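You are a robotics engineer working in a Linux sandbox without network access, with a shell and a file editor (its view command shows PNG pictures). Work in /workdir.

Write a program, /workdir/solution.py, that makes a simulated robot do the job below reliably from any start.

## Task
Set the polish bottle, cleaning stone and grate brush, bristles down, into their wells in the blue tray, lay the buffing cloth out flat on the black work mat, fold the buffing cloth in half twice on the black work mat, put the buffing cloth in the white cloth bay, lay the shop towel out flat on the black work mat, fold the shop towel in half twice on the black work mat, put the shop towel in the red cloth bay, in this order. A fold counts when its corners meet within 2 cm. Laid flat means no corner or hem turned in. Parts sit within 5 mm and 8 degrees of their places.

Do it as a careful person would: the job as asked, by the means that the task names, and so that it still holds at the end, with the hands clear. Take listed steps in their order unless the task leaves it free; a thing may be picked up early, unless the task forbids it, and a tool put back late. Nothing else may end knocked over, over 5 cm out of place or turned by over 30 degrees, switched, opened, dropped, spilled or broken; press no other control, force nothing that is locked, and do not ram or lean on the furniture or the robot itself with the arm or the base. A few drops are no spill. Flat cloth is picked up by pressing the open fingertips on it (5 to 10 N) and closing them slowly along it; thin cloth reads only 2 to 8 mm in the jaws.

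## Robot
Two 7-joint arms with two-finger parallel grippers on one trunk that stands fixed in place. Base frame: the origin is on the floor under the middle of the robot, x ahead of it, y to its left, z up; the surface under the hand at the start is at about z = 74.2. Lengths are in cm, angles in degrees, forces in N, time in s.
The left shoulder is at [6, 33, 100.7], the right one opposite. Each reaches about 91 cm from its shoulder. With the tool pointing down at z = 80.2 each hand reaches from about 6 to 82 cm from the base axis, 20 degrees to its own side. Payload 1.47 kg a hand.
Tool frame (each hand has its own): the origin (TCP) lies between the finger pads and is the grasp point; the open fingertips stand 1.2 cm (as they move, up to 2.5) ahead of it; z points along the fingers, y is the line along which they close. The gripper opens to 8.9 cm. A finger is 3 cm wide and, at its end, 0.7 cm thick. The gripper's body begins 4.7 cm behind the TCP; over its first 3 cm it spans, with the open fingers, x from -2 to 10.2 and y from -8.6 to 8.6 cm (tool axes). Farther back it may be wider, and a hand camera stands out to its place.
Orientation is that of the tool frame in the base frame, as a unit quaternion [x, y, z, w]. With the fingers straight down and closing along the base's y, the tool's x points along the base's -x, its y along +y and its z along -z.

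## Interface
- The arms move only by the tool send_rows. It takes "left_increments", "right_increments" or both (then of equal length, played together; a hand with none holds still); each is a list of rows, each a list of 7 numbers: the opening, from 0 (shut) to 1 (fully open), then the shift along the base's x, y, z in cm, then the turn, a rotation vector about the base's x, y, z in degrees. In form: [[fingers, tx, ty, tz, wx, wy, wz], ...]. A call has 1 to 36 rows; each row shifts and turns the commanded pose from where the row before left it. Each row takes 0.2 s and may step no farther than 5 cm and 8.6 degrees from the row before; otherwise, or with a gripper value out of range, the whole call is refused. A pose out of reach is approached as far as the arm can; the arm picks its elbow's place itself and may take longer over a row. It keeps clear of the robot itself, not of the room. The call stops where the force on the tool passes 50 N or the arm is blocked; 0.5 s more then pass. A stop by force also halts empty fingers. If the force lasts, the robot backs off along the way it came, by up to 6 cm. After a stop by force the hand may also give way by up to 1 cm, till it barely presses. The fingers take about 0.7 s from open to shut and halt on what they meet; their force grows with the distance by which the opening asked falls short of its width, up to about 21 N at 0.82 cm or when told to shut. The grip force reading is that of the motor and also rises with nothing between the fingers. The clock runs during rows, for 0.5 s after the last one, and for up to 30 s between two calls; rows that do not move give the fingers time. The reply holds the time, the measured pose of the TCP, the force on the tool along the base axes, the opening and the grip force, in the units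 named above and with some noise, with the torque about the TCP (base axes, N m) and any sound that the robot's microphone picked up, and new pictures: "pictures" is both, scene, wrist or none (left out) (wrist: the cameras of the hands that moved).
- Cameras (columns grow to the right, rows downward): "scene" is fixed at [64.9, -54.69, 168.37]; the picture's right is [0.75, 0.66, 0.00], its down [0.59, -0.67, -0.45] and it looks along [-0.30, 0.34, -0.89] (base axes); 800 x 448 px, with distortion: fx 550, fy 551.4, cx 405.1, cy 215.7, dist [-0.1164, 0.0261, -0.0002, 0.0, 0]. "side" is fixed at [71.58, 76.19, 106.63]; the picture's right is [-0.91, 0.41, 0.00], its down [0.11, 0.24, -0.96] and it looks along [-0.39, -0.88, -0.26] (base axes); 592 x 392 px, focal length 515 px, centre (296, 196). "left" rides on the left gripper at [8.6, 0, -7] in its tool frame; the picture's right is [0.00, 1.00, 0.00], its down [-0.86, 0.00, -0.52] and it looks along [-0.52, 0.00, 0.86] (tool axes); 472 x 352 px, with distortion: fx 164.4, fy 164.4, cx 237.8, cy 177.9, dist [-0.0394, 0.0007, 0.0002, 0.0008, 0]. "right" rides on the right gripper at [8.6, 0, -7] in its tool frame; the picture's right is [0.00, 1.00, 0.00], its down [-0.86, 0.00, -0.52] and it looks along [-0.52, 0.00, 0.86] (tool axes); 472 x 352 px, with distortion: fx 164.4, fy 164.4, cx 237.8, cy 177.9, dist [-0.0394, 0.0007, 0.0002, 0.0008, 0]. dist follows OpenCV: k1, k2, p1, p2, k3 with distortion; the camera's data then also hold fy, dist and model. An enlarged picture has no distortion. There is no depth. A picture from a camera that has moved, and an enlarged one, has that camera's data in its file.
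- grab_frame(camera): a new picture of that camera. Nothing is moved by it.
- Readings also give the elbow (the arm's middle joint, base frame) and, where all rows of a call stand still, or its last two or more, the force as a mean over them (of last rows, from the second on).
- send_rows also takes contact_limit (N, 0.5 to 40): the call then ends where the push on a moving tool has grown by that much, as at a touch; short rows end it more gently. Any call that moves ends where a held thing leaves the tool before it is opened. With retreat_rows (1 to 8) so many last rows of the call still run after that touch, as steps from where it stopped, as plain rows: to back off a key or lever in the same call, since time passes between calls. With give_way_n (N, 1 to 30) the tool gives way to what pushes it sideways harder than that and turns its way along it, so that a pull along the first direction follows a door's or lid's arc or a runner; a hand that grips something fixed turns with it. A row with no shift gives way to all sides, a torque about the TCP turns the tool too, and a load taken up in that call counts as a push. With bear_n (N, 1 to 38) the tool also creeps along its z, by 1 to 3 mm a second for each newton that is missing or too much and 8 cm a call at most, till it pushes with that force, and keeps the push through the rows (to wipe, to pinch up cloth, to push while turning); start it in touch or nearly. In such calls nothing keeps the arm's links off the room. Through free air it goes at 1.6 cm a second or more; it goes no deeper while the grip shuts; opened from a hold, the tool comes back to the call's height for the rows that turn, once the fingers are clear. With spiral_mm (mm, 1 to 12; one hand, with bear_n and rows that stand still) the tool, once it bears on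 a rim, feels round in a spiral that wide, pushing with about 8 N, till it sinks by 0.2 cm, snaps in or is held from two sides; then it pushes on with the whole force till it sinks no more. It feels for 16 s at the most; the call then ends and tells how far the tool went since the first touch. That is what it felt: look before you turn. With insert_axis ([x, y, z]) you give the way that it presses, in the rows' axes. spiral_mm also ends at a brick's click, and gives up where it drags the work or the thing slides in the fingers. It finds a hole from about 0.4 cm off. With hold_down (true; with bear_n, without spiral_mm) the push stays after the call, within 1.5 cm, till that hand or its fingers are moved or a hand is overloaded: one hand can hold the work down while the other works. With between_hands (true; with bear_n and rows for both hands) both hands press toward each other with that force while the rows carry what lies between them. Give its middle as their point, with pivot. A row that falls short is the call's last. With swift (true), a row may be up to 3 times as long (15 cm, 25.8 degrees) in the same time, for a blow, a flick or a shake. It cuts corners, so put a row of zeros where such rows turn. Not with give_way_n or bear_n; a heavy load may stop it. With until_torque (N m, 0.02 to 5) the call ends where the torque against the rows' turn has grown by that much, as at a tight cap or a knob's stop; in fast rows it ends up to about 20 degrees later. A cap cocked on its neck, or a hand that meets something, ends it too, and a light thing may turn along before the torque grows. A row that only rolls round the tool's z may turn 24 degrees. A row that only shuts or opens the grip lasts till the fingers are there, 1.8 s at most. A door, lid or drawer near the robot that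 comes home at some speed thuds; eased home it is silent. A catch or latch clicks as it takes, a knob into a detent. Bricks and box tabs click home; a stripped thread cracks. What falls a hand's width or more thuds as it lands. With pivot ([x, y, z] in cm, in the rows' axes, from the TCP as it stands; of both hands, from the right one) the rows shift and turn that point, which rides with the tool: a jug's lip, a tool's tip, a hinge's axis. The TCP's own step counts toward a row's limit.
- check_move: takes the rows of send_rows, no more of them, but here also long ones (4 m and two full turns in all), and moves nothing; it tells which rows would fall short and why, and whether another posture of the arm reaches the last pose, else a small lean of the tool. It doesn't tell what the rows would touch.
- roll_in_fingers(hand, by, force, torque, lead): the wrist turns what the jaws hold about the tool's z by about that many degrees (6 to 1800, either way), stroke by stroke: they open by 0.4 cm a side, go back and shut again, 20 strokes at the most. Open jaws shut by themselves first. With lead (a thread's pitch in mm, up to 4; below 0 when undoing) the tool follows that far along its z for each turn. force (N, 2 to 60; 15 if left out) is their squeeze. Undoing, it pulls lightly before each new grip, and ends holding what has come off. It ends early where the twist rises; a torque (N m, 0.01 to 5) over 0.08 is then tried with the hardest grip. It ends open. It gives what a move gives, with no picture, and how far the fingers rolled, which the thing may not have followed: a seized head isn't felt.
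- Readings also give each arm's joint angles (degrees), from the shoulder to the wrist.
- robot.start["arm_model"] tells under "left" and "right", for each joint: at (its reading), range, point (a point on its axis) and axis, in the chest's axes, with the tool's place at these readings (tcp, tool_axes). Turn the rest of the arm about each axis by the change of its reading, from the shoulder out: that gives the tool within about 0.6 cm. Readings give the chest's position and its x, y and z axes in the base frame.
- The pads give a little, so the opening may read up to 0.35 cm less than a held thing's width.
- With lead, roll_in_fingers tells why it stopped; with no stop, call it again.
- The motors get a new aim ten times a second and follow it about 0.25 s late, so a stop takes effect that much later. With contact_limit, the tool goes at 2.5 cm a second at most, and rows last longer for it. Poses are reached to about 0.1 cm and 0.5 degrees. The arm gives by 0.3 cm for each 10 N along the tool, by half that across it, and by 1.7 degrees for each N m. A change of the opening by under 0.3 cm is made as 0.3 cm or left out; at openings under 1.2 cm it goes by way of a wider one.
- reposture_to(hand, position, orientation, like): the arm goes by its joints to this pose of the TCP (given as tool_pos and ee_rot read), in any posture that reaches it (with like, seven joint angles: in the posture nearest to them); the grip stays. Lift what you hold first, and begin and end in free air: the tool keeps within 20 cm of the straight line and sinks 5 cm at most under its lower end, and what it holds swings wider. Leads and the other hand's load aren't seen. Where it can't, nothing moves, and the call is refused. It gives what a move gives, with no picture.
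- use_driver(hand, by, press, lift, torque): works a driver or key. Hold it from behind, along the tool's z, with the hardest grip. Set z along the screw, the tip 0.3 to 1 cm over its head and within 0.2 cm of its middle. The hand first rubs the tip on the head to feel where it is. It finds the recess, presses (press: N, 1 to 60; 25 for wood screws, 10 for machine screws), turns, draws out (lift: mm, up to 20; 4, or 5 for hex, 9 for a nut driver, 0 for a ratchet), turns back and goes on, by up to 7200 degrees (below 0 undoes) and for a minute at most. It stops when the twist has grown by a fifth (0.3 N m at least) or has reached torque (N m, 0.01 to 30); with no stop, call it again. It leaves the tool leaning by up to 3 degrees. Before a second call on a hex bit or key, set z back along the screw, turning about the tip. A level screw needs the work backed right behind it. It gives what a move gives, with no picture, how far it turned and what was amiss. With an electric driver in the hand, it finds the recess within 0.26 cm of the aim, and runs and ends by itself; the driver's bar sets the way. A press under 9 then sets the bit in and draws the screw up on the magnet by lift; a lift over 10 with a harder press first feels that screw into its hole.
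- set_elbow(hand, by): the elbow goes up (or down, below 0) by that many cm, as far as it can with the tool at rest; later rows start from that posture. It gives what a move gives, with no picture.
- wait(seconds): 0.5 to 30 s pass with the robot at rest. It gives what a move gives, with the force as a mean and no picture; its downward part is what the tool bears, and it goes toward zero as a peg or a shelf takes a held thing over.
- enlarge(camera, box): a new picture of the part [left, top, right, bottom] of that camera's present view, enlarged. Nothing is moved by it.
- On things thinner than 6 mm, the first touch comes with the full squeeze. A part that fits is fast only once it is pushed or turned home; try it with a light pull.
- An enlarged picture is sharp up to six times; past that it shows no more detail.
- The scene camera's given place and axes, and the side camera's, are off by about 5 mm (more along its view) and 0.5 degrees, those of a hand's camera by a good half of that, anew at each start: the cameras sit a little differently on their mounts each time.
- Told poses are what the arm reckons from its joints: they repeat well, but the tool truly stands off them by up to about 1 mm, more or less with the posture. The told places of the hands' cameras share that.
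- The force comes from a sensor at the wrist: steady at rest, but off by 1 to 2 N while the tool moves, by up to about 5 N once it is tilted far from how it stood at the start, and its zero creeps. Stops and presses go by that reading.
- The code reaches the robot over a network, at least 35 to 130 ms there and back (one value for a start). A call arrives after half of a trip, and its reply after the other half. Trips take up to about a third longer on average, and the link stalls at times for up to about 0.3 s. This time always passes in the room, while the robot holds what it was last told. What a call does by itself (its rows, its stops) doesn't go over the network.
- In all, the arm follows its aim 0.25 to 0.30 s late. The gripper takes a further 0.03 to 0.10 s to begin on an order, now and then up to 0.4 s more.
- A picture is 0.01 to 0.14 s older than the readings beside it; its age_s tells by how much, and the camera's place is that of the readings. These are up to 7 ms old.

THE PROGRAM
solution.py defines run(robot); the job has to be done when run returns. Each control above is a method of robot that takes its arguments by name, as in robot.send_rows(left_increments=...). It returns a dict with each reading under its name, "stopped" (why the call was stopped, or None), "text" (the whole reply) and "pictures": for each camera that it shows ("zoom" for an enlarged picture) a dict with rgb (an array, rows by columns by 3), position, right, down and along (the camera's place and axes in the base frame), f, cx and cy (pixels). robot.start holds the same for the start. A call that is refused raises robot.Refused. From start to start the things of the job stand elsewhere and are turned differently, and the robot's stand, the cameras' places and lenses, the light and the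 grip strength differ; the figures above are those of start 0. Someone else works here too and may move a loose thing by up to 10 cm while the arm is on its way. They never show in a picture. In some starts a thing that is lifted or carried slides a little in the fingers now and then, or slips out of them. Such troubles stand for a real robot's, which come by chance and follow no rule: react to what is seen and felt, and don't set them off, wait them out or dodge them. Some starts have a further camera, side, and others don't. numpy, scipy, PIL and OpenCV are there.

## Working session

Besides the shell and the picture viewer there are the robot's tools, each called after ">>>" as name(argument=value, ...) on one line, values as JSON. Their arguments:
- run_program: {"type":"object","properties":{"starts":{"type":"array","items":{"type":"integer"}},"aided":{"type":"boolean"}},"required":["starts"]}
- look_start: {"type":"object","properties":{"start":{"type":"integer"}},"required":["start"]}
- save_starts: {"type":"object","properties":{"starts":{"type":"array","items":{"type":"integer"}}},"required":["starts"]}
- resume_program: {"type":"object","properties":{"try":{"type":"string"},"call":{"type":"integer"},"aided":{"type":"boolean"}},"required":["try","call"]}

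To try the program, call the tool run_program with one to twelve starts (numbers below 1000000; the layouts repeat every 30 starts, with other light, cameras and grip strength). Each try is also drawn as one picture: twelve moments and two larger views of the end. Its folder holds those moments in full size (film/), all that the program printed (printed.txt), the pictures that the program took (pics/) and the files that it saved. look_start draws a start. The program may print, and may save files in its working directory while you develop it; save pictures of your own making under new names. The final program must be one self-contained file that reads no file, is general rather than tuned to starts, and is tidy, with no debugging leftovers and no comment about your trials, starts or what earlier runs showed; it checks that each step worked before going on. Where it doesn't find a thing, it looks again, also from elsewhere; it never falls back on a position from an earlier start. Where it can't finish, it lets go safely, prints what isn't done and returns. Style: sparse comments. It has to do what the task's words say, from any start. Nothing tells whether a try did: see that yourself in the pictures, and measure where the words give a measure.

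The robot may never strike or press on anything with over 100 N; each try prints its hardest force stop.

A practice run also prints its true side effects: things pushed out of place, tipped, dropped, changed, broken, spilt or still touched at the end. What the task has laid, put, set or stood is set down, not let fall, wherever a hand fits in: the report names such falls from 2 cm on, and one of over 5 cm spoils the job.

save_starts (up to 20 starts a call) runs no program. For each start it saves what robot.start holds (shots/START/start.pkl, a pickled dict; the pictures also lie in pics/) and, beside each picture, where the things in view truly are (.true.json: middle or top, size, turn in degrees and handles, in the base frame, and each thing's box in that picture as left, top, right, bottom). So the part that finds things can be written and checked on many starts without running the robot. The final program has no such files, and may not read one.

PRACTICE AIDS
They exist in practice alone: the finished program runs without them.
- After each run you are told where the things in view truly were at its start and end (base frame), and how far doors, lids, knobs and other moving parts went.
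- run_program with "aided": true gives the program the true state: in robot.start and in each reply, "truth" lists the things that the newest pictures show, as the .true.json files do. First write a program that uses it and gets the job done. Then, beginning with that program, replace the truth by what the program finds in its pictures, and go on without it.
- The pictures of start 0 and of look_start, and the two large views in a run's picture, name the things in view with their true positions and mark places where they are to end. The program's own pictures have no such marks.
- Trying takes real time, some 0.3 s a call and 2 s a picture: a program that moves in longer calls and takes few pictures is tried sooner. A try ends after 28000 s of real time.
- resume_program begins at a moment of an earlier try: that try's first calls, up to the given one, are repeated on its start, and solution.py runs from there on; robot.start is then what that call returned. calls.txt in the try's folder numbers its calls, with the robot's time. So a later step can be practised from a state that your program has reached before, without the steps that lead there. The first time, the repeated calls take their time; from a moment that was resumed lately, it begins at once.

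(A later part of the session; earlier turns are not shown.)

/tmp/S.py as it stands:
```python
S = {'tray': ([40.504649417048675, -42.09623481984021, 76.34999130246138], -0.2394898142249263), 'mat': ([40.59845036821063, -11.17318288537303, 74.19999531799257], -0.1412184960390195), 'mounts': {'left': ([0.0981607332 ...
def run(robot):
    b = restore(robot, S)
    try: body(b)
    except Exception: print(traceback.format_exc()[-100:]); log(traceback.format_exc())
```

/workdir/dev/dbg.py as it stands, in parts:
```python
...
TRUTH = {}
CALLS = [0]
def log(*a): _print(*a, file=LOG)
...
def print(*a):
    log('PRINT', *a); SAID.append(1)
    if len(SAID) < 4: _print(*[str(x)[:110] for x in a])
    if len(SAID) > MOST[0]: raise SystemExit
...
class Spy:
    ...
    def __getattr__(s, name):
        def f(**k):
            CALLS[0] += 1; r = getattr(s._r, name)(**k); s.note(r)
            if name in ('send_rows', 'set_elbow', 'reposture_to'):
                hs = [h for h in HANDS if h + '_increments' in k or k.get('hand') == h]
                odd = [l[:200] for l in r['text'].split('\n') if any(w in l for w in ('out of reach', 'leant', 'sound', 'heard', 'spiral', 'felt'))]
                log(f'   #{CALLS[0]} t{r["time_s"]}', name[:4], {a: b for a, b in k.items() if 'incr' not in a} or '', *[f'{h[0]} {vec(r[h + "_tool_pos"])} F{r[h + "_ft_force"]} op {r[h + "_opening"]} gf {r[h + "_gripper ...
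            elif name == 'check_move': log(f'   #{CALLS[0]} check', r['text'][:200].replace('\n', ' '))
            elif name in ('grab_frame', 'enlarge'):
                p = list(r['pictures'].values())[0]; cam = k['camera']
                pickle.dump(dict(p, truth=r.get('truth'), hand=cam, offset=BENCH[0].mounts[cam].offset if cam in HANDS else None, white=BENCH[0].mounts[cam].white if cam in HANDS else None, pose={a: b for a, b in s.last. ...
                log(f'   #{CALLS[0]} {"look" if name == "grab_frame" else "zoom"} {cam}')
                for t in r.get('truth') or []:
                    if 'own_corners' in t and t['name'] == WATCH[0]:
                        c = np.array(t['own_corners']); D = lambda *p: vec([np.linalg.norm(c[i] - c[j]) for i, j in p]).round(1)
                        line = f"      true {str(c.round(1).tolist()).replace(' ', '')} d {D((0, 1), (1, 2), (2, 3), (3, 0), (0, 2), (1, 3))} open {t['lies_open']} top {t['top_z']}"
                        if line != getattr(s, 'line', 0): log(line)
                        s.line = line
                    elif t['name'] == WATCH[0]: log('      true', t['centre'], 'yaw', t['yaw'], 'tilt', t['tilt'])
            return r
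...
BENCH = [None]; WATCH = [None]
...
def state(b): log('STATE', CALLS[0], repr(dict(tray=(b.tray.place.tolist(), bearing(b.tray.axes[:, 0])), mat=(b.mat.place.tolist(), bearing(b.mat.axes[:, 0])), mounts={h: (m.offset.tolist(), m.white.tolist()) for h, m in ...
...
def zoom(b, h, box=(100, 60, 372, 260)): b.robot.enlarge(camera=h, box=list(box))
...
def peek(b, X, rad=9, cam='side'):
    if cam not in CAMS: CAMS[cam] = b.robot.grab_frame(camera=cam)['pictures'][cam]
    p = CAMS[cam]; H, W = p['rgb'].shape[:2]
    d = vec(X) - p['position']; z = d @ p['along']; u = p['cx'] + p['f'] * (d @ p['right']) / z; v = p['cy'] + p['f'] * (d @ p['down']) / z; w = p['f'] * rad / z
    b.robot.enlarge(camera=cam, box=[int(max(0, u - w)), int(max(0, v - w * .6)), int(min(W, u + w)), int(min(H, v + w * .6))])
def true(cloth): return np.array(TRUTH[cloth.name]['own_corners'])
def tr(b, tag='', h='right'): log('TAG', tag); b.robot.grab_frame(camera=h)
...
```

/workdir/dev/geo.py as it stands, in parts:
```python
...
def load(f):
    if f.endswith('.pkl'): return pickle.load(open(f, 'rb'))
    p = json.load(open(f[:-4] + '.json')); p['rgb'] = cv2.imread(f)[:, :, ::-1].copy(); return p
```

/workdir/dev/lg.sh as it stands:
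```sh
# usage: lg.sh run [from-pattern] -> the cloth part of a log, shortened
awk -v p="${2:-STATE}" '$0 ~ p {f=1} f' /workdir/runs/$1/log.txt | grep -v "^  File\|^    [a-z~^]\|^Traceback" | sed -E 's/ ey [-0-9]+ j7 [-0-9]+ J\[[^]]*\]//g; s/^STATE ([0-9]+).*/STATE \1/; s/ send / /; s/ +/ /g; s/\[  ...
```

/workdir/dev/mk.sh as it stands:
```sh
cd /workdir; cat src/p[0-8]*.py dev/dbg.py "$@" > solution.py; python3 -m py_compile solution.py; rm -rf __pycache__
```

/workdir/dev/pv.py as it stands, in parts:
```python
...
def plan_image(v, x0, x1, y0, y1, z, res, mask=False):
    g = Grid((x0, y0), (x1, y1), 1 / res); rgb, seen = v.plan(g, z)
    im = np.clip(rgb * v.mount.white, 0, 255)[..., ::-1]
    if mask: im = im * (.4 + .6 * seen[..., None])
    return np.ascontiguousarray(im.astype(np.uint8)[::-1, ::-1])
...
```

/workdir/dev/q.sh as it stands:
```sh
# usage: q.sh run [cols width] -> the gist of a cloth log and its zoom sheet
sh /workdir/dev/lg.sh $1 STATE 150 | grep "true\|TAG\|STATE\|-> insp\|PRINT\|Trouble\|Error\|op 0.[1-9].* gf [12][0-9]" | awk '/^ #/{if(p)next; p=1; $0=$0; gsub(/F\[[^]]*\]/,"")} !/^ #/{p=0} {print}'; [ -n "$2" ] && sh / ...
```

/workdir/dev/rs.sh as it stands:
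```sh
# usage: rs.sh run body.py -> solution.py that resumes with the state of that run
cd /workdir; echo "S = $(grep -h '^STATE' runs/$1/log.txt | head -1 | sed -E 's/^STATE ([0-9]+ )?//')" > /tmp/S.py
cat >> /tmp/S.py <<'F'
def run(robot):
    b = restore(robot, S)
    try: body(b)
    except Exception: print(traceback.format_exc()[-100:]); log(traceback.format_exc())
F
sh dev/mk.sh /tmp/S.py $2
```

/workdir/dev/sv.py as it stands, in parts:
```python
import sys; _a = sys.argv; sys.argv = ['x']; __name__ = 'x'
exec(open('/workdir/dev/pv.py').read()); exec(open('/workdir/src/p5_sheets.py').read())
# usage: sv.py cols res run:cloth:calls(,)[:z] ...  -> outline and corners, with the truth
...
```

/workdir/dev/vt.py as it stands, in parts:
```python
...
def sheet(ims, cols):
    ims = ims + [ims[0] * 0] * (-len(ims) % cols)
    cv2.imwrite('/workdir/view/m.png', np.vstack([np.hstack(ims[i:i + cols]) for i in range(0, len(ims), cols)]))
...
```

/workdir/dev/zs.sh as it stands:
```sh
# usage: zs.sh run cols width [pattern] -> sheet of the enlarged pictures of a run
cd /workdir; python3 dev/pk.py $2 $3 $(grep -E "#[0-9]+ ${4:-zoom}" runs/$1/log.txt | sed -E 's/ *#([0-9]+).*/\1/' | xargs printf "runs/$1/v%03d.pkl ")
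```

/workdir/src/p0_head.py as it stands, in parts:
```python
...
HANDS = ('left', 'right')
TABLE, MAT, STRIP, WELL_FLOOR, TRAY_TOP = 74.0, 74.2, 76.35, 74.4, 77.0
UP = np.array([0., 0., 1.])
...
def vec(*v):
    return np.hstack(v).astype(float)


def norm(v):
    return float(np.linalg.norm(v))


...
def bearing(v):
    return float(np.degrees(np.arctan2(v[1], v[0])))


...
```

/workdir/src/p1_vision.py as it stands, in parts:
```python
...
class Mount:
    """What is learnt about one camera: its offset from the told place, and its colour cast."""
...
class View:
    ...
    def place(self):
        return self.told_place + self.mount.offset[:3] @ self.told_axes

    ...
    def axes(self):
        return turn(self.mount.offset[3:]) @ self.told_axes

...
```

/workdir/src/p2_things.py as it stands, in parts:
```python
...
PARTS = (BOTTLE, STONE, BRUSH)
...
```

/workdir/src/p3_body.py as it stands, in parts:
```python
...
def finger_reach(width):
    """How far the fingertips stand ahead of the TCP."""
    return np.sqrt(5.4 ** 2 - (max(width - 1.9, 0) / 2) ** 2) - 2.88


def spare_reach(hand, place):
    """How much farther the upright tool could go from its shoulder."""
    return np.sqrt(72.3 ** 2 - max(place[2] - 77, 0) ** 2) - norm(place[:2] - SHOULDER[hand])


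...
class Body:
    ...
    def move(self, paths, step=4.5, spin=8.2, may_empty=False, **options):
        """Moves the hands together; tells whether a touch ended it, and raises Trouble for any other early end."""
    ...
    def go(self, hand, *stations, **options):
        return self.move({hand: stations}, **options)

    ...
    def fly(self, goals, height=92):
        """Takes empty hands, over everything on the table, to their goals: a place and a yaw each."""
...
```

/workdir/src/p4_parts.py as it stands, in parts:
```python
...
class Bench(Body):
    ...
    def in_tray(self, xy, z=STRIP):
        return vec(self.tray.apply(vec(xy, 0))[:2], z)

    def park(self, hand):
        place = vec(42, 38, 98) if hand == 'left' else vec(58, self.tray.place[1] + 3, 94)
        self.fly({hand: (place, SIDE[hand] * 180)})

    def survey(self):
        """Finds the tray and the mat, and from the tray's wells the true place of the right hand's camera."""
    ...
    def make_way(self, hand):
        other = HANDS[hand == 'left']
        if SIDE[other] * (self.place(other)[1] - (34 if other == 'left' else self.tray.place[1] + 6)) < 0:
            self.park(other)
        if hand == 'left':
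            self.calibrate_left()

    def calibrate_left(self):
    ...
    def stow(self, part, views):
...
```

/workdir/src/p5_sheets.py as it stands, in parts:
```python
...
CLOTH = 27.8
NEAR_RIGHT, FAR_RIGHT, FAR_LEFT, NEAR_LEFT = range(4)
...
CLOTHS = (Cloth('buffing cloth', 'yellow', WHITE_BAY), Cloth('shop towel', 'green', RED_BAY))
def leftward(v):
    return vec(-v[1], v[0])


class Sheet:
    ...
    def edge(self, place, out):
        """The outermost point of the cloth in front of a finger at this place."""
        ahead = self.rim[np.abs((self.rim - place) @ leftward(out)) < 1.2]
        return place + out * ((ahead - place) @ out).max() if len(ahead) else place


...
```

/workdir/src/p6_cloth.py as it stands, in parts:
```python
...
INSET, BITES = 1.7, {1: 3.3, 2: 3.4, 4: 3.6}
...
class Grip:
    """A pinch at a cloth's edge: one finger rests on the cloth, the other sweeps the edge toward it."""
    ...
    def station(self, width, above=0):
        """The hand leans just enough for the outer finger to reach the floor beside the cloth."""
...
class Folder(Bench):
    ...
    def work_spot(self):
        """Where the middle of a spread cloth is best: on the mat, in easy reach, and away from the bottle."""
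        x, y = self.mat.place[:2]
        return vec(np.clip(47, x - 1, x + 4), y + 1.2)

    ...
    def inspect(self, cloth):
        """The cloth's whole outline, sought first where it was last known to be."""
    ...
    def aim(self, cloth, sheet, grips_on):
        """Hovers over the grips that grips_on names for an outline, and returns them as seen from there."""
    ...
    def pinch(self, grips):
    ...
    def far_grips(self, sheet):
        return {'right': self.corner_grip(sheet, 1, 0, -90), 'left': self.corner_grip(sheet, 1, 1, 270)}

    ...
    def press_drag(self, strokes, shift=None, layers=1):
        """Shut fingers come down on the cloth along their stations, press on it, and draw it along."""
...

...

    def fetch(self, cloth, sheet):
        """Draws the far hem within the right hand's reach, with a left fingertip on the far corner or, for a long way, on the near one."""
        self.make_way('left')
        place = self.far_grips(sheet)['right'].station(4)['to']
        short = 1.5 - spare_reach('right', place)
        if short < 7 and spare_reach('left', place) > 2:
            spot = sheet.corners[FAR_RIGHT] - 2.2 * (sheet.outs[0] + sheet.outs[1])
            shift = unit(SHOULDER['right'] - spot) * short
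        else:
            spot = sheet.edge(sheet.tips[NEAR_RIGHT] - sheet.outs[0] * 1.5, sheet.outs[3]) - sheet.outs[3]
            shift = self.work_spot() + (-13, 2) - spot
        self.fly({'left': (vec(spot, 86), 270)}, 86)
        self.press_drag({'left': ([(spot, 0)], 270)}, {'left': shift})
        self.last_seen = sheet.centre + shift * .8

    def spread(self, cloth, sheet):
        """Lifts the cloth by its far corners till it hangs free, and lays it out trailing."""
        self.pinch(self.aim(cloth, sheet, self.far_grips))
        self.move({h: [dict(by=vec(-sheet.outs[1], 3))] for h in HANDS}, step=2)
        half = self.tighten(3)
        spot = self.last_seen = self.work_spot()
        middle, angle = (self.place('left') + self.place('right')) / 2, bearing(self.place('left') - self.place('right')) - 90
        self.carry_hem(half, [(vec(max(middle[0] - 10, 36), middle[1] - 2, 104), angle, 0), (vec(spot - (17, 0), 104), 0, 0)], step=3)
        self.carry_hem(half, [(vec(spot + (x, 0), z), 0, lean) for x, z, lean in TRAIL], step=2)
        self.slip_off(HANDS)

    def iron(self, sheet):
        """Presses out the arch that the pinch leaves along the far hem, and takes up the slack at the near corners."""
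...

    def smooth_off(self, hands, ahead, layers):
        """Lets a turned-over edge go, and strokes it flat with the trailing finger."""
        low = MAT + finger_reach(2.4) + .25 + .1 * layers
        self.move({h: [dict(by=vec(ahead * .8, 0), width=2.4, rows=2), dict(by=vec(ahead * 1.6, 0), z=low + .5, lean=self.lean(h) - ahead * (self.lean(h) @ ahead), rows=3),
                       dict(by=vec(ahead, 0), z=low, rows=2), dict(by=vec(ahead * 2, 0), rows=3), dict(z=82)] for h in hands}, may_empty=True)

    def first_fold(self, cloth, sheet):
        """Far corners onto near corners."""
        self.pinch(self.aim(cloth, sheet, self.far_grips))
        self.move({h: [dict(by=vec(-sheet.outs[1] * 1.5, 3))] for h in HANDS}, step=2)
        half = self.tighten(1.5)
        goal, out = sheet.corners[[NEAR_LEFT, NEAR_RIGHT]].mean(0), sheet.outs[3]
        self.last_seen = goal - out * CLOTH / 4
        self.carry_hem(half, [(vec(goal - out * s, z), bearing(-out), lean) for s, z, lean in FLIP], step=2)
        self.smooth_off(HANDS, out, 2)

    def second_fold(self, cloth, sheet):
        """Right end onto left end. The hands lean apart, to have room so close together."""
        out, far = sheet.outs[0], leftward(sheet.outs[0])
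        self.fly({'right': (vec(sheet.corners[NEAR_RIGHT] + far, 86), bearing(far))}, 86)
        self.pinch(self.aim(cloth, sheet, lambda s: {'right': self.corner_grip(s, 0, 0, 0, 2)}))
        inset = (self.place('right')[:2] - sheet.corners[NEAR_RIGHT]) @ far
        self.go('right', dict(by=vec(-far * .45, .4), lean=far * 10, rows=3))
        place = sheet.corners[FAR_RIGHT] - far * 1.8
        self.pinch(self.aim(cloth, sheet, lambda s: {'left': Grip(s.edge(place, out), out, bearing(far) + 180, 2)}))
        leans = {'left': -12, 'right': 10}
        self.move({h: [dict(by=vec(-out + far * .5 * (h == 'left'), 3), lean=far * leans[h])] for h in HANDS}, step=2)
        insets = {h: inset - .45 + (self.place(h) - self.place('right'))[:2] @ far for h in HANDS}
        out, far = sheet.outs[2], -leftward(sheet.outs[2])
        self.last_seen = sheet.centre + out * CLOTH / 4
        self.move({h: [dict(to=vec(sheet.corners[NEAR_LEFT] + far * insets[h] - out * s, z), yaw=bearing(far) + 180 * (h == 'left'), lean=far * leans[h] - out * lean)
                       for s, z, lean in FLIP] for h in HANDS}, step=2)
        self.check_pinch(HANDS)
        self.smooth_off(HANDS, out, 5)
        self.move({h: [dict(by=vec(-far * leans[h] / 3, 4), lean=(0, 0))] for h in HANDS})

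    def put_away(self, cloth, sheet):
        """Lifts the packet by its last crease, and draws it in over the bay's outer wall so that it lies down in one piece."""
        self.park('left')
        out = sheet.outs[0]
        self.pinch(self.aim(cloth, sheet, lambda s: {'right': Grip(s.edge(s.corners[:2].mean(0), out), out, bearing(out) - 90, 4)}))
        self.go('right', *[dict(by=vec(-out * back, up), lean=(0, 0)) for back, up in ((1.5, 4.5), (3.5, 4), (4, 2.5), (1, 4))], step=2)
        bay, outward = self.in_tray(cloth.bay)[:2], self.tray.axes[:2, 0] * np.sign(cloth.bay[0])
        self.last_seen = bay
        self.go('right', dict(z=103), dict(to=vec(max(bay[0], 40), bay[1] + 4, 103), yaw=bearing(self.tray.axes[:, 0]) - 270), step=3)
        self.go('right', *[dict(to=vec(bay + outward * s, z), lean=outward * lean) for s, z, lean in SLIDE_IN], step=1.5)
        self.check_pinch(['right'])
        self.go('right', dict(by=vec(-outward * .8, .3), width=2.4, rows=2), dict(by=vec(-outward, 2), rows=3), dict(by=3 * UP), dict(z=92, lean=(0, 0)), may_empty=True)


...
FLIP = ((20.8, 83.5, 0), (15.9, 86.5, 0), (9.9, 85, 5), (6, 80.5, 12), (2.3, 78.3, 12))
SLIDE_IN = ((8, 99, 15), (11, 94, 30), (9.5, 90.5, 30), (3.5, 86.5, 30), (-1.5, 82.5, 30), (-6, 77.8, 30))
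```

```bash
cd /workdir; python3 - <<'E'
p='src/p6_cloth.py'; s=open(p).read()
s=s.replace('''    def smooth_off(self, hands, ahead, layers):
        """Lets a turned-over edge go, and strokes it flat with the trailing finger."""
        low = MAT + finger_reach(2.4) + .25 + .1 * layers
''','''    def smooth_off(self, ahead, heights):
        """Lets a turned-over edge go, and strokes it flat with the trailing fingers at these heights."""
        low = {h: MAT + finger_reach(2.4) + height for h, height in zip(HANDS, heights)}
''').replace("z=low + .5, lean","z=low[h] + .5, lean").replace("dict(by=vec(ahead, 0), z=low, rows=2), dict(by=vec(ahead * 2, 0), rows=3), dict(z=82)] for h in hands}","dict(by=vec(ahead, 0), z=low[h], rows=2), dict(by=vec(ahead * 2, 0), rows=3), dict(z=82)] for h in HANDS}")
s=s.replace("self.smooth_off(HANDS, out, 2)","self.smooth_off(out, (.45, .45))").replace("self.smooth_off(HANDS, out, 5)","self.smooth_off(out, (1.8, .9))")
s=s.replace("far * insets[h] - out * s, z)","far * insets[h] - out * (s + .6), z)")
old=s[s.index("        if short < 7 and spare_reach"):s.index("        self.fly({'left': (vec(spot, 86), 270)}, 86)")]
s=s.replace(old,'''        spot = sheet.edge(sheet.tips[NEAR_RIGHT] - sheet.outs[0] * 1.5, sheet.outs[3]) - sheet.outs[3]
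        shift = self.work_spot() + (-13, 2) - spot
        if shift[0] > -2:
            spot, shift = sheet.corners[FAR_RIGHT] - 2.2 * (sheet.outs[0] + sheet.outs[1]), vec(0, -short / .7)
''')
open(p,'w').write(s)
E
cat > dev/x4.py <<'E'
def body(b):
    cloth = CLOTHS[0]; sheet = b.inspect(cloth); X = vec(35, -2, 75)
    b.second_fold(cloth, sheet); sheet = b.inspect(cloth); state(b); peek(b, X, 11)
    self = b
    self.park('left')
    out = sheet.outs[0]
    self.pinch(self.aim(cloth, sheet, lambda s: {'right': Grip(s.edge(s.corners[:2].mean(0), out), out, bearing(out) + 90, 4)}))
    peek(b, X, 11); tr(b, 'pinched')
    self.go('right', *[dict(by=vec(-out * back, up), lean=(0, 0)) for back, up in ((1.5, 4.5), (3.5, 4), (4, 2.5), (1, 4))], step=2)
    peek(b, b.place('right') - 6 * UP, 14); tr(b, 'hang')
    bay, outward = self.in_tray(cloth.bay)[:2], self.tray.axes[:2, 0] * np.sign(cloth.bay[0])
    self.last_seen = bay
    self.go('right', dict(z=103), dict(to=vec(max(bay[0], 40), bay[1] + 4, 103), yaw=bearing(self.tray.axes[:, 0]) - 270), step=3)
    for s, z, lean in SLIDE_IN:
        self.go('right', dict(to=vec(bay + outward * s, z), lean=outward * lean), step=1.5)
        if z < 92: tr(b, s); peek(b, vec(bay - (2, 0), 79), 14)
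    self.go('right', dict(by=vec(-outward * .8, .3), width=2.4, rows=2), dict(by=vec(-outward, 2), rows=3), dict(by=3 * UP), dict(z=92, lean=(0, 0)), may_empty=True)
    b.fly({'right': (vec(b.last_seen, 92), -180)}); zoom(b, 'right', (60, 20, 412, 282)); state(b)
    cloth = CLOTHS[1]; b.last_seen = b.mat.place[:2] + (14, 36); sheet = b.inspect(cloth)
    b.fetch(cloth, sheet); sheet = b.inspect(cloth); state(b); peek(b, vec(sheet.centre, 75), 24)
E
sh dev/rs.sh 055_start0 dev/x4.py
```

```text
(no output)
```

>>> resume_program(try="runs/074_start0", call=144, aided=true)

```text
start 0: the program ran to its end; ended at 332 s after 65 calls; force stops 1, the hardest at 55 N; side effects: dry cloth is still touched; picture: runs/075_start0/film.png
truly, at the start (base frame, cm): polish bottle middle [46.0, -0.5, 80.1], turned 168.0 degrees; cleaning stone middle [33.0, -6.5, 76.3], turned -17.0 degrees; grate brush middle [51.1, -21.3, 76.1], turned -60.0 degrees; buffing cloth middle [29.9, 26.3, 74.5], its own corners [[19.6, 39.8, 74.1], [20.8, 13.5, 74.1], [39.4, 12.4, 74.1], [40.0, 38.9, 74.1]], 64% lying open; black work mat top [40.6, -11.1, 74.2], turned -90.0 degrees; white cloth bay top [31.6, -45.3, 74.3], turned -90.0 degrees; shop towel middle [59.6, 26.7, 74.9], its own corners [[54.1, 40.9, 74.1], [45.8, 15.9, 74.2], [67.5, 12.9, 74.1], [72.2, 38.2, 74.1]], 61% lying open; red cloth bay top [49.6, -45.3, 74.3], turned -90.0 degrees; care kit tray middle [40.6, -42.1, 75.5], turned -90.0 degrees
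truly, at the end (base frame, cm): polish bottle middle [27.9, -32.5, 80.3], turned 168.0 degrees; cleaning stone middle [36.7, -32.5, 76.5], turned -90.0 degrees; grate brush middle [50.2, -32.5, 76.3], turned -90.0 degrees; buffing cloth middle [32.4, -45.2, 75.0], its own corners [[25.5, -52.4, 74.5], [27.3, -51.1, 76.1], [25.6, -51.6, 75.4], [25.1, -51.7, 74.9]], 26% lying open; black work mat top [40.6, -11.1, 74.2], turned -90.0 degrees; white cloth bay top [31.7, -45.3, 74.3], turned -90.0 degrees; shop towel middle [54.1, 19.1, 74.2], its own corners [[42.0, 32.7, 74.1], [39.7, 5.8, 74.1], [67.8, 6.4, 74.1], [65.8, 33.7, 74.1]], 89% lying open; red cloth bay top [49.7, -45.3, 74.3], turned -90.0 degrees; care kit tray middle [40.7, -42.1, 75.5], turned -90.0 degrees
ts limit at 55 N (the readings are from after the stop); the commanded pose is now the measured one
```

```bash
cd /workdir; sh dev/q.sh 075_start0 3 430
```

```text
STATE 0
 true [[27.5,4.7,74.3],[28.1,-23.1,74.3],[27.7,-22.8,75.6],[28.5,4.8,75.5]] d [27.8 1.4 27.6 1.6 27.5 27.9] open 0.5 top 75.8
 -> inspect [area 376 corners [[26.9,-22.9],[40.9,-23.7],[41.3,4.0],[27.6,4.7]] sides [14.01 27.69 13.73 27.61] gaps [0.05 0.34 0.4 0.35]]
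 #11 t248.9 r [30.22 -20.23 76.89]  op 0.45 gf 20.7 
 true [[27.5,4.7,74.3],[28.2,-20.3,74.3],[27.4,-20.7,75.4],[28.5,4.7,75.6]] d [25. 1.4 25.4 1.6 25.4 25. ] open 0.47 top 76.9
 #19 t260.7 l [39.31 -21.33 76.81]  op 0.26 gf 13.9 
 true [[27.6,4.7,74.3],[28.3,4.6,75.9],[27.3,4.6,74.8],[28.3,4.7,74.5]] d [1.7 1.5 1. 0.7 0.6 1.4] open 0.26 top 77.2
 -> inspect [area 177 corners [[26.2,-8.6],[41.3,-8.4],[41.7,4.5],[27.4,4.4]] sides [15.05 12.85 14.27 13.08] gaps [0.42 0.51 1.1 0.23]]
STATE 26
 #34 t286.1 {'bear_n': 6} r [34.58 -5.45 76.83]  op 0.45 gf 10.2 
 true [[27.6,4.7,74.3],[28.0,4.2,75.6],[27.3,5.0,75.0],[28.2,5.1,74.5]] d [1.4 1.2 1. 0.7 0.8 1.4] open 0.23 top 77.4
TAG pinched
 #39 t291.8 r [34.42 4.56 91.89]  op 0.29 gf 17.8 
 true [[28.0,3.6,78.3],[28.2,6.3,80.1],[28.2,5.4,78.4],[28.7,4.4,78.0]] d [3.3 1.9 1.2 1.1 1.8 2.9] open 0.08 top 92.3
TAG hang
 true [[28.0,3.7,78.2],[28.2,6.4,80.1],[28.2,5.5,78.4],[28.7,4.5,78.0]] d [3.3 1.9 1.2 1.1 1.8 2.9] open 0.08 top 92.3
 #42 t299.8 r [39.56 -38.67 102.94]  op 0.29 gf 17.6 
TAG 9.5
 true [[22.1,-50.5,76.5],[18.2,-50.8,79.3],[20.1,-50.9,77.4],[21.2,-49.6,76.3]] d [4.8 2.7 2. 1.3 2.2 4.4] open 0.12 top 90.8
 true [[22.1,-50.4,76.5],[18.3,-50.8,79.3],[20.1,-50.9,77.4],[21.2,-49.6,76.3]] d [4.7 2.6 2. 1.2 2.2 4.3] open 0.12 top 90.8
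 #49 t308.4 r [27.99 -45.32 86.53]  op 0.29 gf 16.9 
TAG 3.5
 true [[21.4,-52.0,74.5],[20.6,-50.9,77.2],[20.3,-51.5,75.5],[20.7,-51.4,74.3]] d [3. 1.8 1.3 0.9 1.6 2.9] open 0.17 top 86.8
 true [[21.3,-52.0,74.5],[20.6,-50.9,77.2],[20.3,-51.5,75.5],[20.7,-51.4,74.4]] d [3. 1.8 1.2 0.9 1.5 2.8] open 0.17 top 86.8
 #52 t310.2 r [32.9 -45.23 82.43]  op 0.29 gf 16.9 
TAG -1.5
 true [[23.4,-52.3,74.5],[24.4,-50.9,75.6],[23.3,-51.6,75.3],[22.9,-51.8,74.8]] d [2. 1.3 0.7 0.8 1.1 1.9] open 0.21 top 82.7
 #55 t312.0 r [37.54 -45.27 77.82]  op 0.29 gf 17.4 
TAG -6
 true [[25.4,-52.3,74.5],[27.2,-51.0,76.1],[25.5,-51.6,75.4],[24.9,-51.7,74.9]] d [2.7 1.9 0.8 0.9 1.1 2.7] open 0.25 top 78.1
 true [[25.5,-52.4,74.5],[27.3,-51.1,76.1],[25.6,-51.6,75.4],[25.1,-51.7,74.9]] d [2.7 1.9 0.7 0.9 1.2 2.6] open 0.26 top 77.6
STATE 60
 true [[54.1,40.9,74.1],[45.8,15.9,74.2],[67.5,12.9,74.1],[72.2,38.2,74.1]] d [26.3 21.9 25.7 18.3 31. 34.6] open 0.61 top 77.6
 -> inspect [area 440 corners [[45.8,15.4],[67.0,12.0],[72.1,38.3],[54.1,41.2]] sides [21.4 26.77 18.26 27.08] gaps [0.58 0.35 0.33 0.23]]
PRINT ts limit at 55 N (the readings are from after the stop); the commanded pose is now the measured one
<run_path>.Trouble: stopped in row 35 (left hand): the force on the tool passed its limit at 55 N (the readings are from after the stop); the commande
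```

View /workdir/view/m.png

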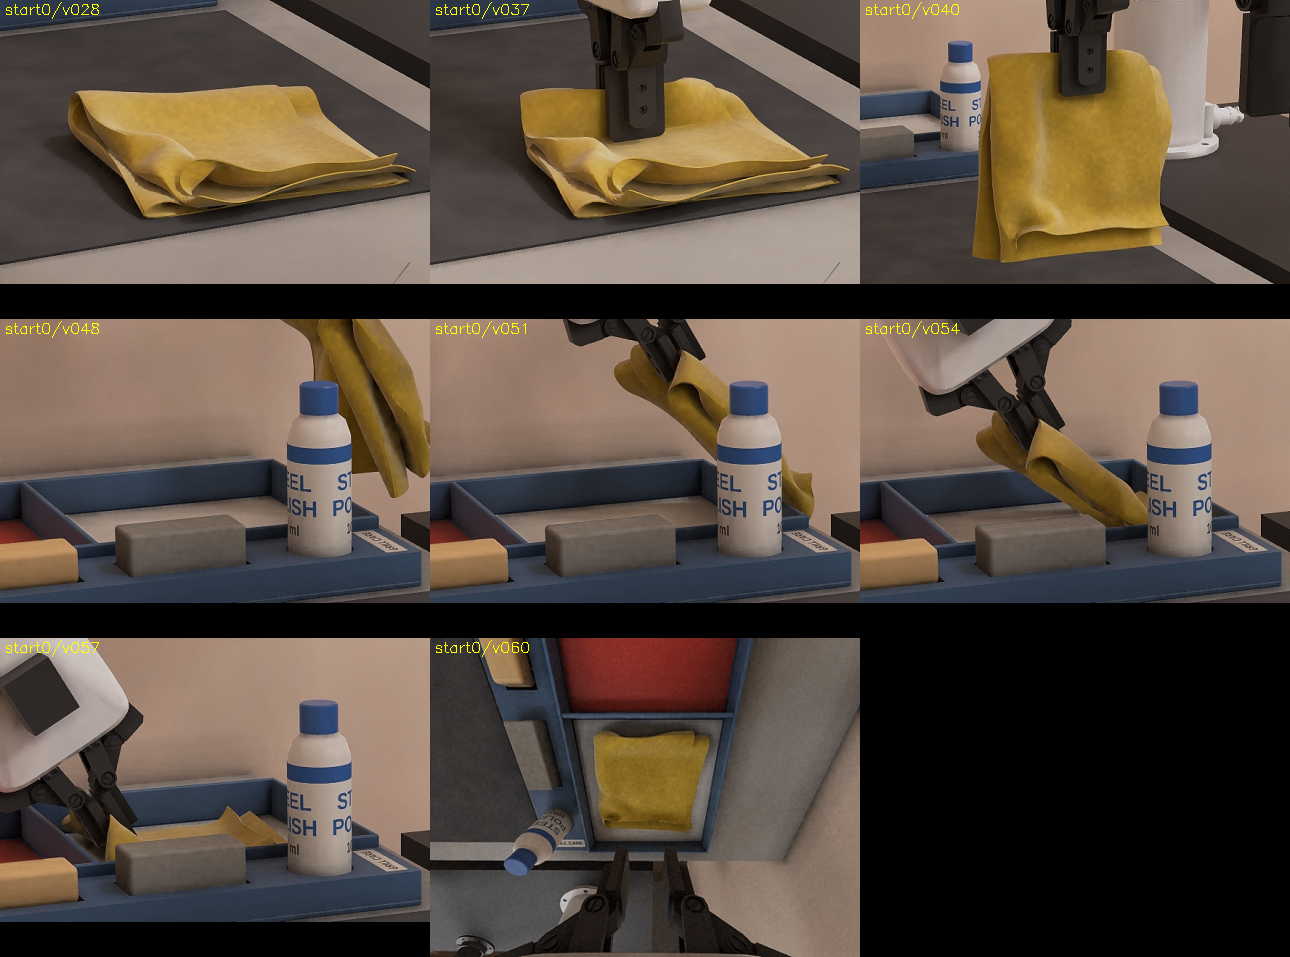

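```bash
cd /workdir; ls shots | tr '\n' ' '; ls shots/3 shots/3/pics; cat dev/pv.py | head -40
```

```text
0 1 10 11 12 13 14 15 16 17 18 19 2 20 21 22 23 24 25 26 27 28 29 3 4 5 6 7 8 9 shots/3:
pics
start.pkl

shots/3/pics:
000_left.json
000_left.png
000_left.true.json
000_right.json
000_right.png
000_right.true.json
000_scene.json
000_scene.png
000_scene.true.json
000_side.json
000_side.png
000_side.true.json
exec(open('/workdir/dev/vt.py').read())
# usage: pv.py x0 x1 y0 y1 z res cols files  -> plan views with calibrated mounts; far is up, left is left
def PV(f):
    p = L(f); m = Mount()
    if p.get('offset') is not None: m.offset = np.array(p['offset']); m.white = p.get('white')
    h = p['hand']; v = View(p, m, p['pose'][h + '_opening'] if h in HANDS else None); v.T = {t['name']: t for t in p['truth'] or []}; v.raw = p; return v
def plan_image(v, x0, x1, y0, y1, z, res, mask=False):
    g = Grid((x0, y0), (x1, y1), 1 / res); rgb, seen = v.plan(g, z)
    im = np.clip(rgb * v.mount.white, 0, 255)[..., ::-1]
    if mask: im = im * (.4 + .6 * seen[..., None])
    return np.ascontiguousarray(im.astype(np.uint8)[::-1, ::-1])
def ticks(im, x0, x1, y0, y1, res):
    px = lambda x, y: (int((y1 - y) * res) - 1, int((x1 - x) * res) - 1)
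    for x in range(int(np.ceil(x0 / 5) * 5), int(x1), 5):
        for y in range(int(np.ceil(y0 / 5) * 5), int(y1), 5): cv2.circle(im, px(x, y), 1, (255, 255, 255), -1)
        cv2.putText(im, str(x), (0, px(x, 0)[1]), 0, .4, (255, 255, 0))
    for y in range(int(np.ceil(y0 / 5) * 5), int(y1), 5): cv2.putText(im, str(y), (px(0, y)[0], 12), 0, .4, (255, 255, 0))
    return px
if __name__ == '__main__':
    x0, x1, y0, y1, z, res, cols = map(float, sys.argv[1:8]); ims = []
    for f in sys.argv[8:]:
        v = PV(f); im = plan_image(v, x0, x1, y0, y1, z, res); px = ticks(im, x0, x1, y0, y1, res)
        for t in v.T.values():
            for c in t.get('own_corners', []): cv2.circle(im, px(c[0], c[1]), 3, (0, 0, 255), 1)
        cv2.putText(im, f[-22:-4], (30, im.shape[0] - 6), 0, .45, (0, 255, 255)); ims.append(im)
    sheet(ims, int(cols))
```

```bash
cd /workdir; cat > dev/tw.py <<'E'
import sys; _a = sys.argv; sys.argv = ['x']; __name__ = 'x'
exec(open('/workdir/dev/pv.py').read())
import json, pickle
ims = []
for n in range(30):
    S = pickle.load(open(f'/workdir/shots/{n}/start.pkl', 'rb')); T = {}
    for c in ('scene', 'left', 'right', 'side'):
        try: J = json.load(open(f'/workdir/shots/{n}/pics/000_{c}.true.json'))
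        except: continue
        for t in (J if isinstance(J, list) else J.get('things', J)): T[t['name']] = t
    m = np.array((T['black work mat'].get('top') or T['black work mat'].get('centre'))[:2])
    row = f'{n:2d} mat {m}'
    for name in ('buffing cloth', 'shop towel'):
        c = np.array(T[name]['own_corners']); row += ' | ' + ' '.join(f'{x - m[0]:5.1f},{y - m[1]:4.1f}' + ('*' if z > 74.5 else ' ') for x, y, z in c)
    print(row)
    if n in (0, 1, 3, 5, 16, 20, 25, 28):
        mt = Mount(); v = View(S['pictures']['scene'], mt); im = plan_image(v, m[0] - 28, m[0] + 44, m[1] + 10, m[1] + 62, 74.3, 5.5); cv2.putText(im, str(n), (5, 15), 0, .5, (0, 255, 255)); ims.append(im)
sheet(ims, 4)
E
python3 dev/tw.py
```

```text
 0 mat [ 40.6 -11.1] | -21.0,50.9  -19.8,24.6   -1.2,23.5   -0.6,50.0  |  13.5,52.0    5.2,27.0   26.9,24.0   31.6,49.3 
 1 mat [40.6 -1.1] | -20.8,45.5  -20.2,19.3   -1.4,17.8   -0.2,44.0  |   5.2,52.5    1.7,26.5   23.8,27.5   23.5,53.3 
 2 mat [45.6  3.9] | -20.6,51.6  -20.2,25.6   -1.1,24.1   -0.3,50.1  |   9.8,49.6    9.4,23.4   31.3,26.9   27.9,52.5 
 3 mat [55.6 -1.1] | -19.1,47.3  -17.3,20.7    1.3,20.2    0.9,46.4  |   6.9,49.5    9.2,23.4   30.4,29.2   24.5,54.3 
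 4 mat [ 50.6 -11.1] | -21.2,49.1  -18.7,23.0    0.1,22.9   -0.8,48.9  |   7.7,46.4    3.6,20.6   25.9,21.1   26.1,46.7 
 5 mat [40.6 -6.1] | -21.0,48.3  -19.3,22.0   -0.5,21.4   -0.7,47.5  |   8.4,45.4    8.2,19.3   30.1,23.0   26.5,48.5 
 6 mat [ 40.6 -11.1] | -22.3,47.5  -20.0,21.2   -1.2,21.0   -2.0,47.1  |   6.5,45.5    3.6,19.5   25.9,21.1   24.8,46.7 
 7 mat [ 50.6 -11.1] | -19.1,47.3  -17.3,20.7    1.3,20.2    0.9,46.4  |  10.9,52.8    3.4,27.6   25.1,25.2   28.9,50.7 
 8 mat [ 45.6 -11.1] | -19.1,47.3  -17.3,20.7    1.3,20.2    0.9,46.4  |   8.7,47.3    5.0,21.4   27.1,22.3   27.0,48.0 
 9 mat [45.6  3.9] | -21.1,48.6  -19.6,22.4   -0.9,21.5   -0.8,47.6  |   5.7,45.7    6.9,19.4   28.4,24.3   23.5,49.7 
10 mat [50.6 -1.1] | -21.1,47.3  -19.9,21.1   -1.1,20.1   -0.9,46.2  |   4.9,48.8    2.6,22.7   24.7,24.7   23.2,50.4 
11 mat [55.6 -1.1] | -19.1,47.3  -17.3,20.7    1.3,20.2    0.9,46.4  |   8.3,46.6    2.7,21.1   25.0,20.4   26.5,46.0 
12 mat [50.6 -1.1] | -21.7,50.7  -20.0,24.7   -1.2,23.8   -1.4,50.0  |   4.5,47.3    6.2,21.2   27.6,26.5   22.2,51.7 
13 mat [ 50.6 -11.1] | -21.5,48.6  -19.7,22.5   -1.0,21.8   -1.0,47.9  |   6.1,49.4    3.4,23.3   25.4,24.9   24.4,50.6 
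14 mat [50.6 -6.1] | -19.1,47.3  -17.3,20.7    1.3,20.2    0.9,46.4  |   9.1,52.0    4.4,26.3   26.6,26.4   27.4,52.0 
15 mat [45.6 -1.1] | -21.3,47.3  -19.0,21.0   -0.3,20.7   -0.9,46.8  |  13.6,50.7    4.3,26.1   26.1,22.2   31.6,47.4 
16 mat [40.6 -1.1] | -22.4,46.7  -18.8,20.5   -0.2,20.9   -1.7,47.0  |  11.2,51.3    1.3,27.0   22.9,22.5   29.0,47.5 
17 mat [ 50.6 -11.1] | -21.4,49.4  -18.8,23.3   -0.1,23.3   -1.1,49.4  |   7.3,46.5    3.1,20.7   25.1,21.1   25.5,46.8 
18 mat [50.6 -1.1] | -19.1,47.3  -17.3,20.7    1.3,20.2    0.9,46.4  |   9.2,50.5    7.2,24.5   29.2,26.6   27.5,52.3 
19 mat [40.6 -6.1] | -19.1,47.3  -17.3,20.7    1.3,20.2    0.9,46.4  |   7.8,48.3    3.0,22.6   25.2,22.6   26.0,48.3 
20 mat [ 40.6 -11.1] | -22.3,52.9  -19.4,25.9   -1.6,25.8   -2.0,51.9  |  11.8,50.5    0.1,26.9   21.4,20.9   29.3,45.4 
21 mat [50.6 -1.1] | -19.1,47.3  -17.3,20.7    1.3,20.2    0.9,46.4  |  10.1,49.3    7.0,23.4   29.0,24.6   28.4,50.3 
22 mat [ 50.6 -11.1] | -19.1,47.3  -17.3,20.7    1.3,20.2    0.9,46.4  |  12.0,50.8    5.7,25.6   28.0,24.0   30.3,49.6 
23 mat [50.6 -1.1] | -22.2,49.2  -19.4,22.8   -0.6,23.1   -2.1,49.2  |   9.8,47.7    8.3,21.6   30.4,24.4   28.0,49.9 
24 mat [45.6 -1.1] | -22.0,46.6  -18.9,20.5   -0.7,20.3   -1.2,46.4  |   7.6,49.6    0.9,24.2   23.0,22.5   25.7,48.2 
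25 mat [55.6 -1.1] | -19.1,47.3  -17.3,20.7    1.3,20.2    0.9,46.4  |   7.9,49.9    5.4,23.7   27.5,25.7   26.1,51.4 
26 mat [40.6 -1.1] | -21.7,52.6  -19.8,26.3   -1.0,25.7   -1.4,51.9  |  10.6,51.5    3.0,26.4   24.9,23.9   28.6,49.5 
27 mat [40.6 -6.1] | -21.5,45.8  -20.2,19.5   -1.4,18.6   -1.2,44.7  |   5.5,50.0    3.1,23.9   25.0,25.7   23.7,51.5 
28 mat [ 50.6 -11.1] | -21.6,47.0  -20.1,20.9   -1.3,20.0   -1.3,46.2  |  14.0,48.6    1.0,25.7   21.9,18.4   31.2,42.5 
29 mat [ 40.6 -11.1] | -21.4,48.4  -18.9,22.6    0.1,22.3   -0.9,48.4  |   5.4,49.5    5.4,23.3   27.2,27.3   23.3,52.7 
```

View /workdir/view/m.png

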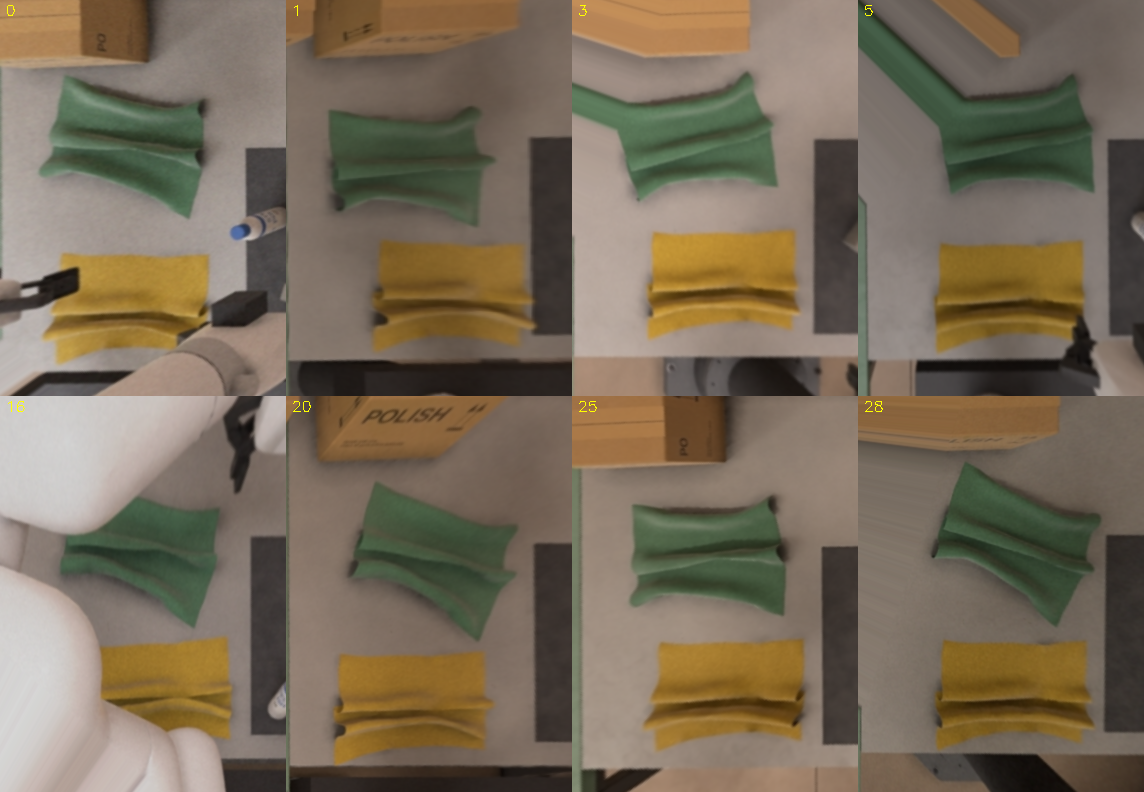

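```bash
cd /workdir; python3 - <<'E'
p='src/p6_cloth.py'; s=open(p).read()
old=s[s.index("    def fetch("):s.index("    def spread(")]
s=s.replace(old,'''    def shortfall(self, sheet):
        return -spare_reach('right', self.far_grips(sheet)['right'].station(4)['to'])

    def fetch(self, cloth, sheet):
        """Draws the far hem toward the right hand's reach with a left fingertip, which must not cross the mat's edge."""
        self.make_way('left')
        need, (x, y) = self.shortfall(sheet) + 1.5, self.mat.place[:2]
        spot = sheet.edge(sheet.corners[[NEAR_LEFT, NEAR_RIGHT]].mean(0), sheet.outs[3]) - sheet.outs[3] * 1.1
        shift = vec(max(max(29, x - 20) - spot[0], -need / .6 - CLOTH + sheet.sides[0]), min(y + 19 - sheet.rim[:, 1].min(), 0))
        if shift[0] > -3:
            spot = sheet.corners[FAR_RIGHT] - 2.2 * (sheet.outs[0] + sheet.outs[1])
            aside = np.clip(sheet.corners[FAR_RIGHT][1] - y - 17.5, 0, need / .75)
            shift = -vec(np.clip((need - aside * .75) / .6, 0, max(sheet.sides[0] - 21, 1)), aside)
        self.fly({'left': (vec(spot, 86), 270)}, 86)
        self.press_drag({'left': ([(spot, 0)], 270)}, {'left': shift})
        self.last_seen = sheet.centre + shift * .8

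''')
old=s[s.index("    def smooth_off("):s.index("    def first_fold(")]
s=s.replace(old,'''    def smooth_off(self, ahead, length, heights):
        """Lets a turned-over edge go, strokes it open with the trailing fingers, and presses it down to these heights."""
        low = {h: MAT + finger_reach(2.4) + height for h, height in zip(HANDS, heights)}
        self.move({h: [dict(by=vec(ahead * .8, 0), width=2.4, rows=2),
                       dict(by=vec(ahead * (length - 2.2), 0), z=low[h] + 1, lean=self.lean(h) - ahead * (self.lean(h) @ ahead), rows=3),
                       dict(by=vec(ahead * 1.2, 0), z=low[h] + .4, rows=3), dict(by=vec(ahead * .2, 0), z=low[h], rows=3), dict(rows=2),
                       dict(by=vec(ahead * .3, 1), rows=2), dict(z=82)] for h in HANDS}, may_empty=True)

''')
s=s.replace("self.smooth_off(out, (.45, .45))","self.smooth_off(out, 3.5, (.15, .15))").replace("self.smooth_off(out, (1.8, .9))","self.smooth_off(out, 3.9, (1.2, .45))")
old=s[s.index("    def second_fold("):s.index("        place = sheet.corners[FAR_RIGHT] - far * 1.8")]
s=s.replace(old,'''    def second_fold(self, cloth, sheet, flat):
        """Right end onto left end. The hands lean apart, to have room so close together."""
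        start, goal = (min(flat.corners[k], sheet.corners[k], key=lambda c: norm(c - sheet.corners[k]) or 1.6) for k in (NEAR_RIGHT, NEAR_LEFT))
        out, far = sheet.outs[0], leftward(sheet.outs[0])
        self.fly({'right': (vec(start + far * INSET - out, 86), bearing(far))}, 86)
        self.pinch(self.aim(cloth, sheet, lambda s: {'right': Grip(s.edge(start + far * INSET, out), out, bearing(far), 2)}))
        inset = (self.place('right')[:2] - start) @ far
        self.go('right', dict(by=vec(-far * .45, .4), lean=far * 10, rows=3))
''')
s=s.replace("dict(to=vec(sheet.corners[NEAR_LEFT] + far * insets[h] - out * (s + .6), z)","dict(to=vec(goal + far * insets[h] - out * (s + .5), z)")
s=s.replace("Grip(s.edge(s.corners[:2].mean(0), out), out, bearing(out) - 90, 4)","Grip(s.edge(s.corners[:2].mean(0), out), out, bearing(out) - 90 * np.sign(cloth.bay[0]), 4)")
s=s.replace("SLIDE_IN = ((8, 99, 15), (11, 94, 30), (9.5, 90.5, 30), (3.5, 86.5, 30), (-1.5, 82.5, 30), (-6, 77.8, 30))","SLIDE_IN = ((5, 99, 15), (7, 94, 30), (6, 90.5, 30), (2.5, 86.5, 30), (-1.5, 82.5, 30), (-6, 77.8, 30))")
open(p,'w').write(s)
E
cat > dev/r3.py <<'E'
def tag(b, cloth, what):
    c = true(cloth); t = TRUTH[cloth.name]; D = lambda *p: vec([np.linalg.norm(c[i] - c[j]) for i, j in p]).round(1)
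    log('RESULT', cloth.tint, what, '#%d' % CALLS[0], 'open', t['lies_open'], 'top', t['top_z'], str(c.round(1).tolist()).replace(' ', ''), D((0, 1), (1, 2), (2, 3), (3, 0), (0, 2), (1, 3)))
def do_cloth(b, cloth):
    b.last_seen = b.mat.place[:2] + ((-10, 35) if cloth is CLOTHS[0] else (16, 37))
    sheet = b.inspect(cloth)
    for _ in range(4):
        if b.shortfall(sheet) < -.7: break
        b.fetch(cloth, sheet); sheet = b.inspect(cloth); tag(b, cloth, 'fetched')
    b.spread(cloth, sheet); sheet = b.inspect(cloth); tag(b, cloth, 'spread')
    b.iron(sheet); flat = b.inspect(cloth); tag(b, cloth, 'flat'); state(b)
    b.first_fold(cloth, flat); sheet = b.inspect(cloth); tag(b, cloth, 'fold1'); state(b)
    b.second_fold(cloth, sheet, flat); sheet = b.inspect(cloth); tag(b, cloth, 'fold2'); state(b)
    b.put_away(cloth, sheet); b.fly({'right': (vec(b.last_seen, 92), -180)}); zoom(b, 'right', (60, 20, 412, 282)); tag(b, cloth, 'bay'); state(b)
def run(robot):
    b = Folder(Spy(robot)); BENCH[0] = b
    try:
        views = b.survey()
        for part in PARTS: b.stow(part, views)
        b.park('right'); b.calibrate_left(); state(b)
        for cloth in CLOTHS: do_cloth(b, cloth)
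    except Exception: print(traceback.format_exc()[-100:]); log(traceback.format_exc())
E
cat > dev/res.sh <<'E'
# usage: res.sh runnumber [pattern] -> stage results of each start
for d in /workdir/runs/$1_*; do echo "== $(basename $d)"; grep -h "^RESULT\|^PRINT\|Trouble:\|Error" $d/log.txt | grep "${2:-.}" | sed -E 's/^RESULT //; s/ +/ /g; s/\[ /[/; s/open //; s/top //; s/yellow/Y/; s/green/G/' | cut -c1-170; done
E
sh dev/mk.sh dev/r3.py
```

```text
(no output)
```

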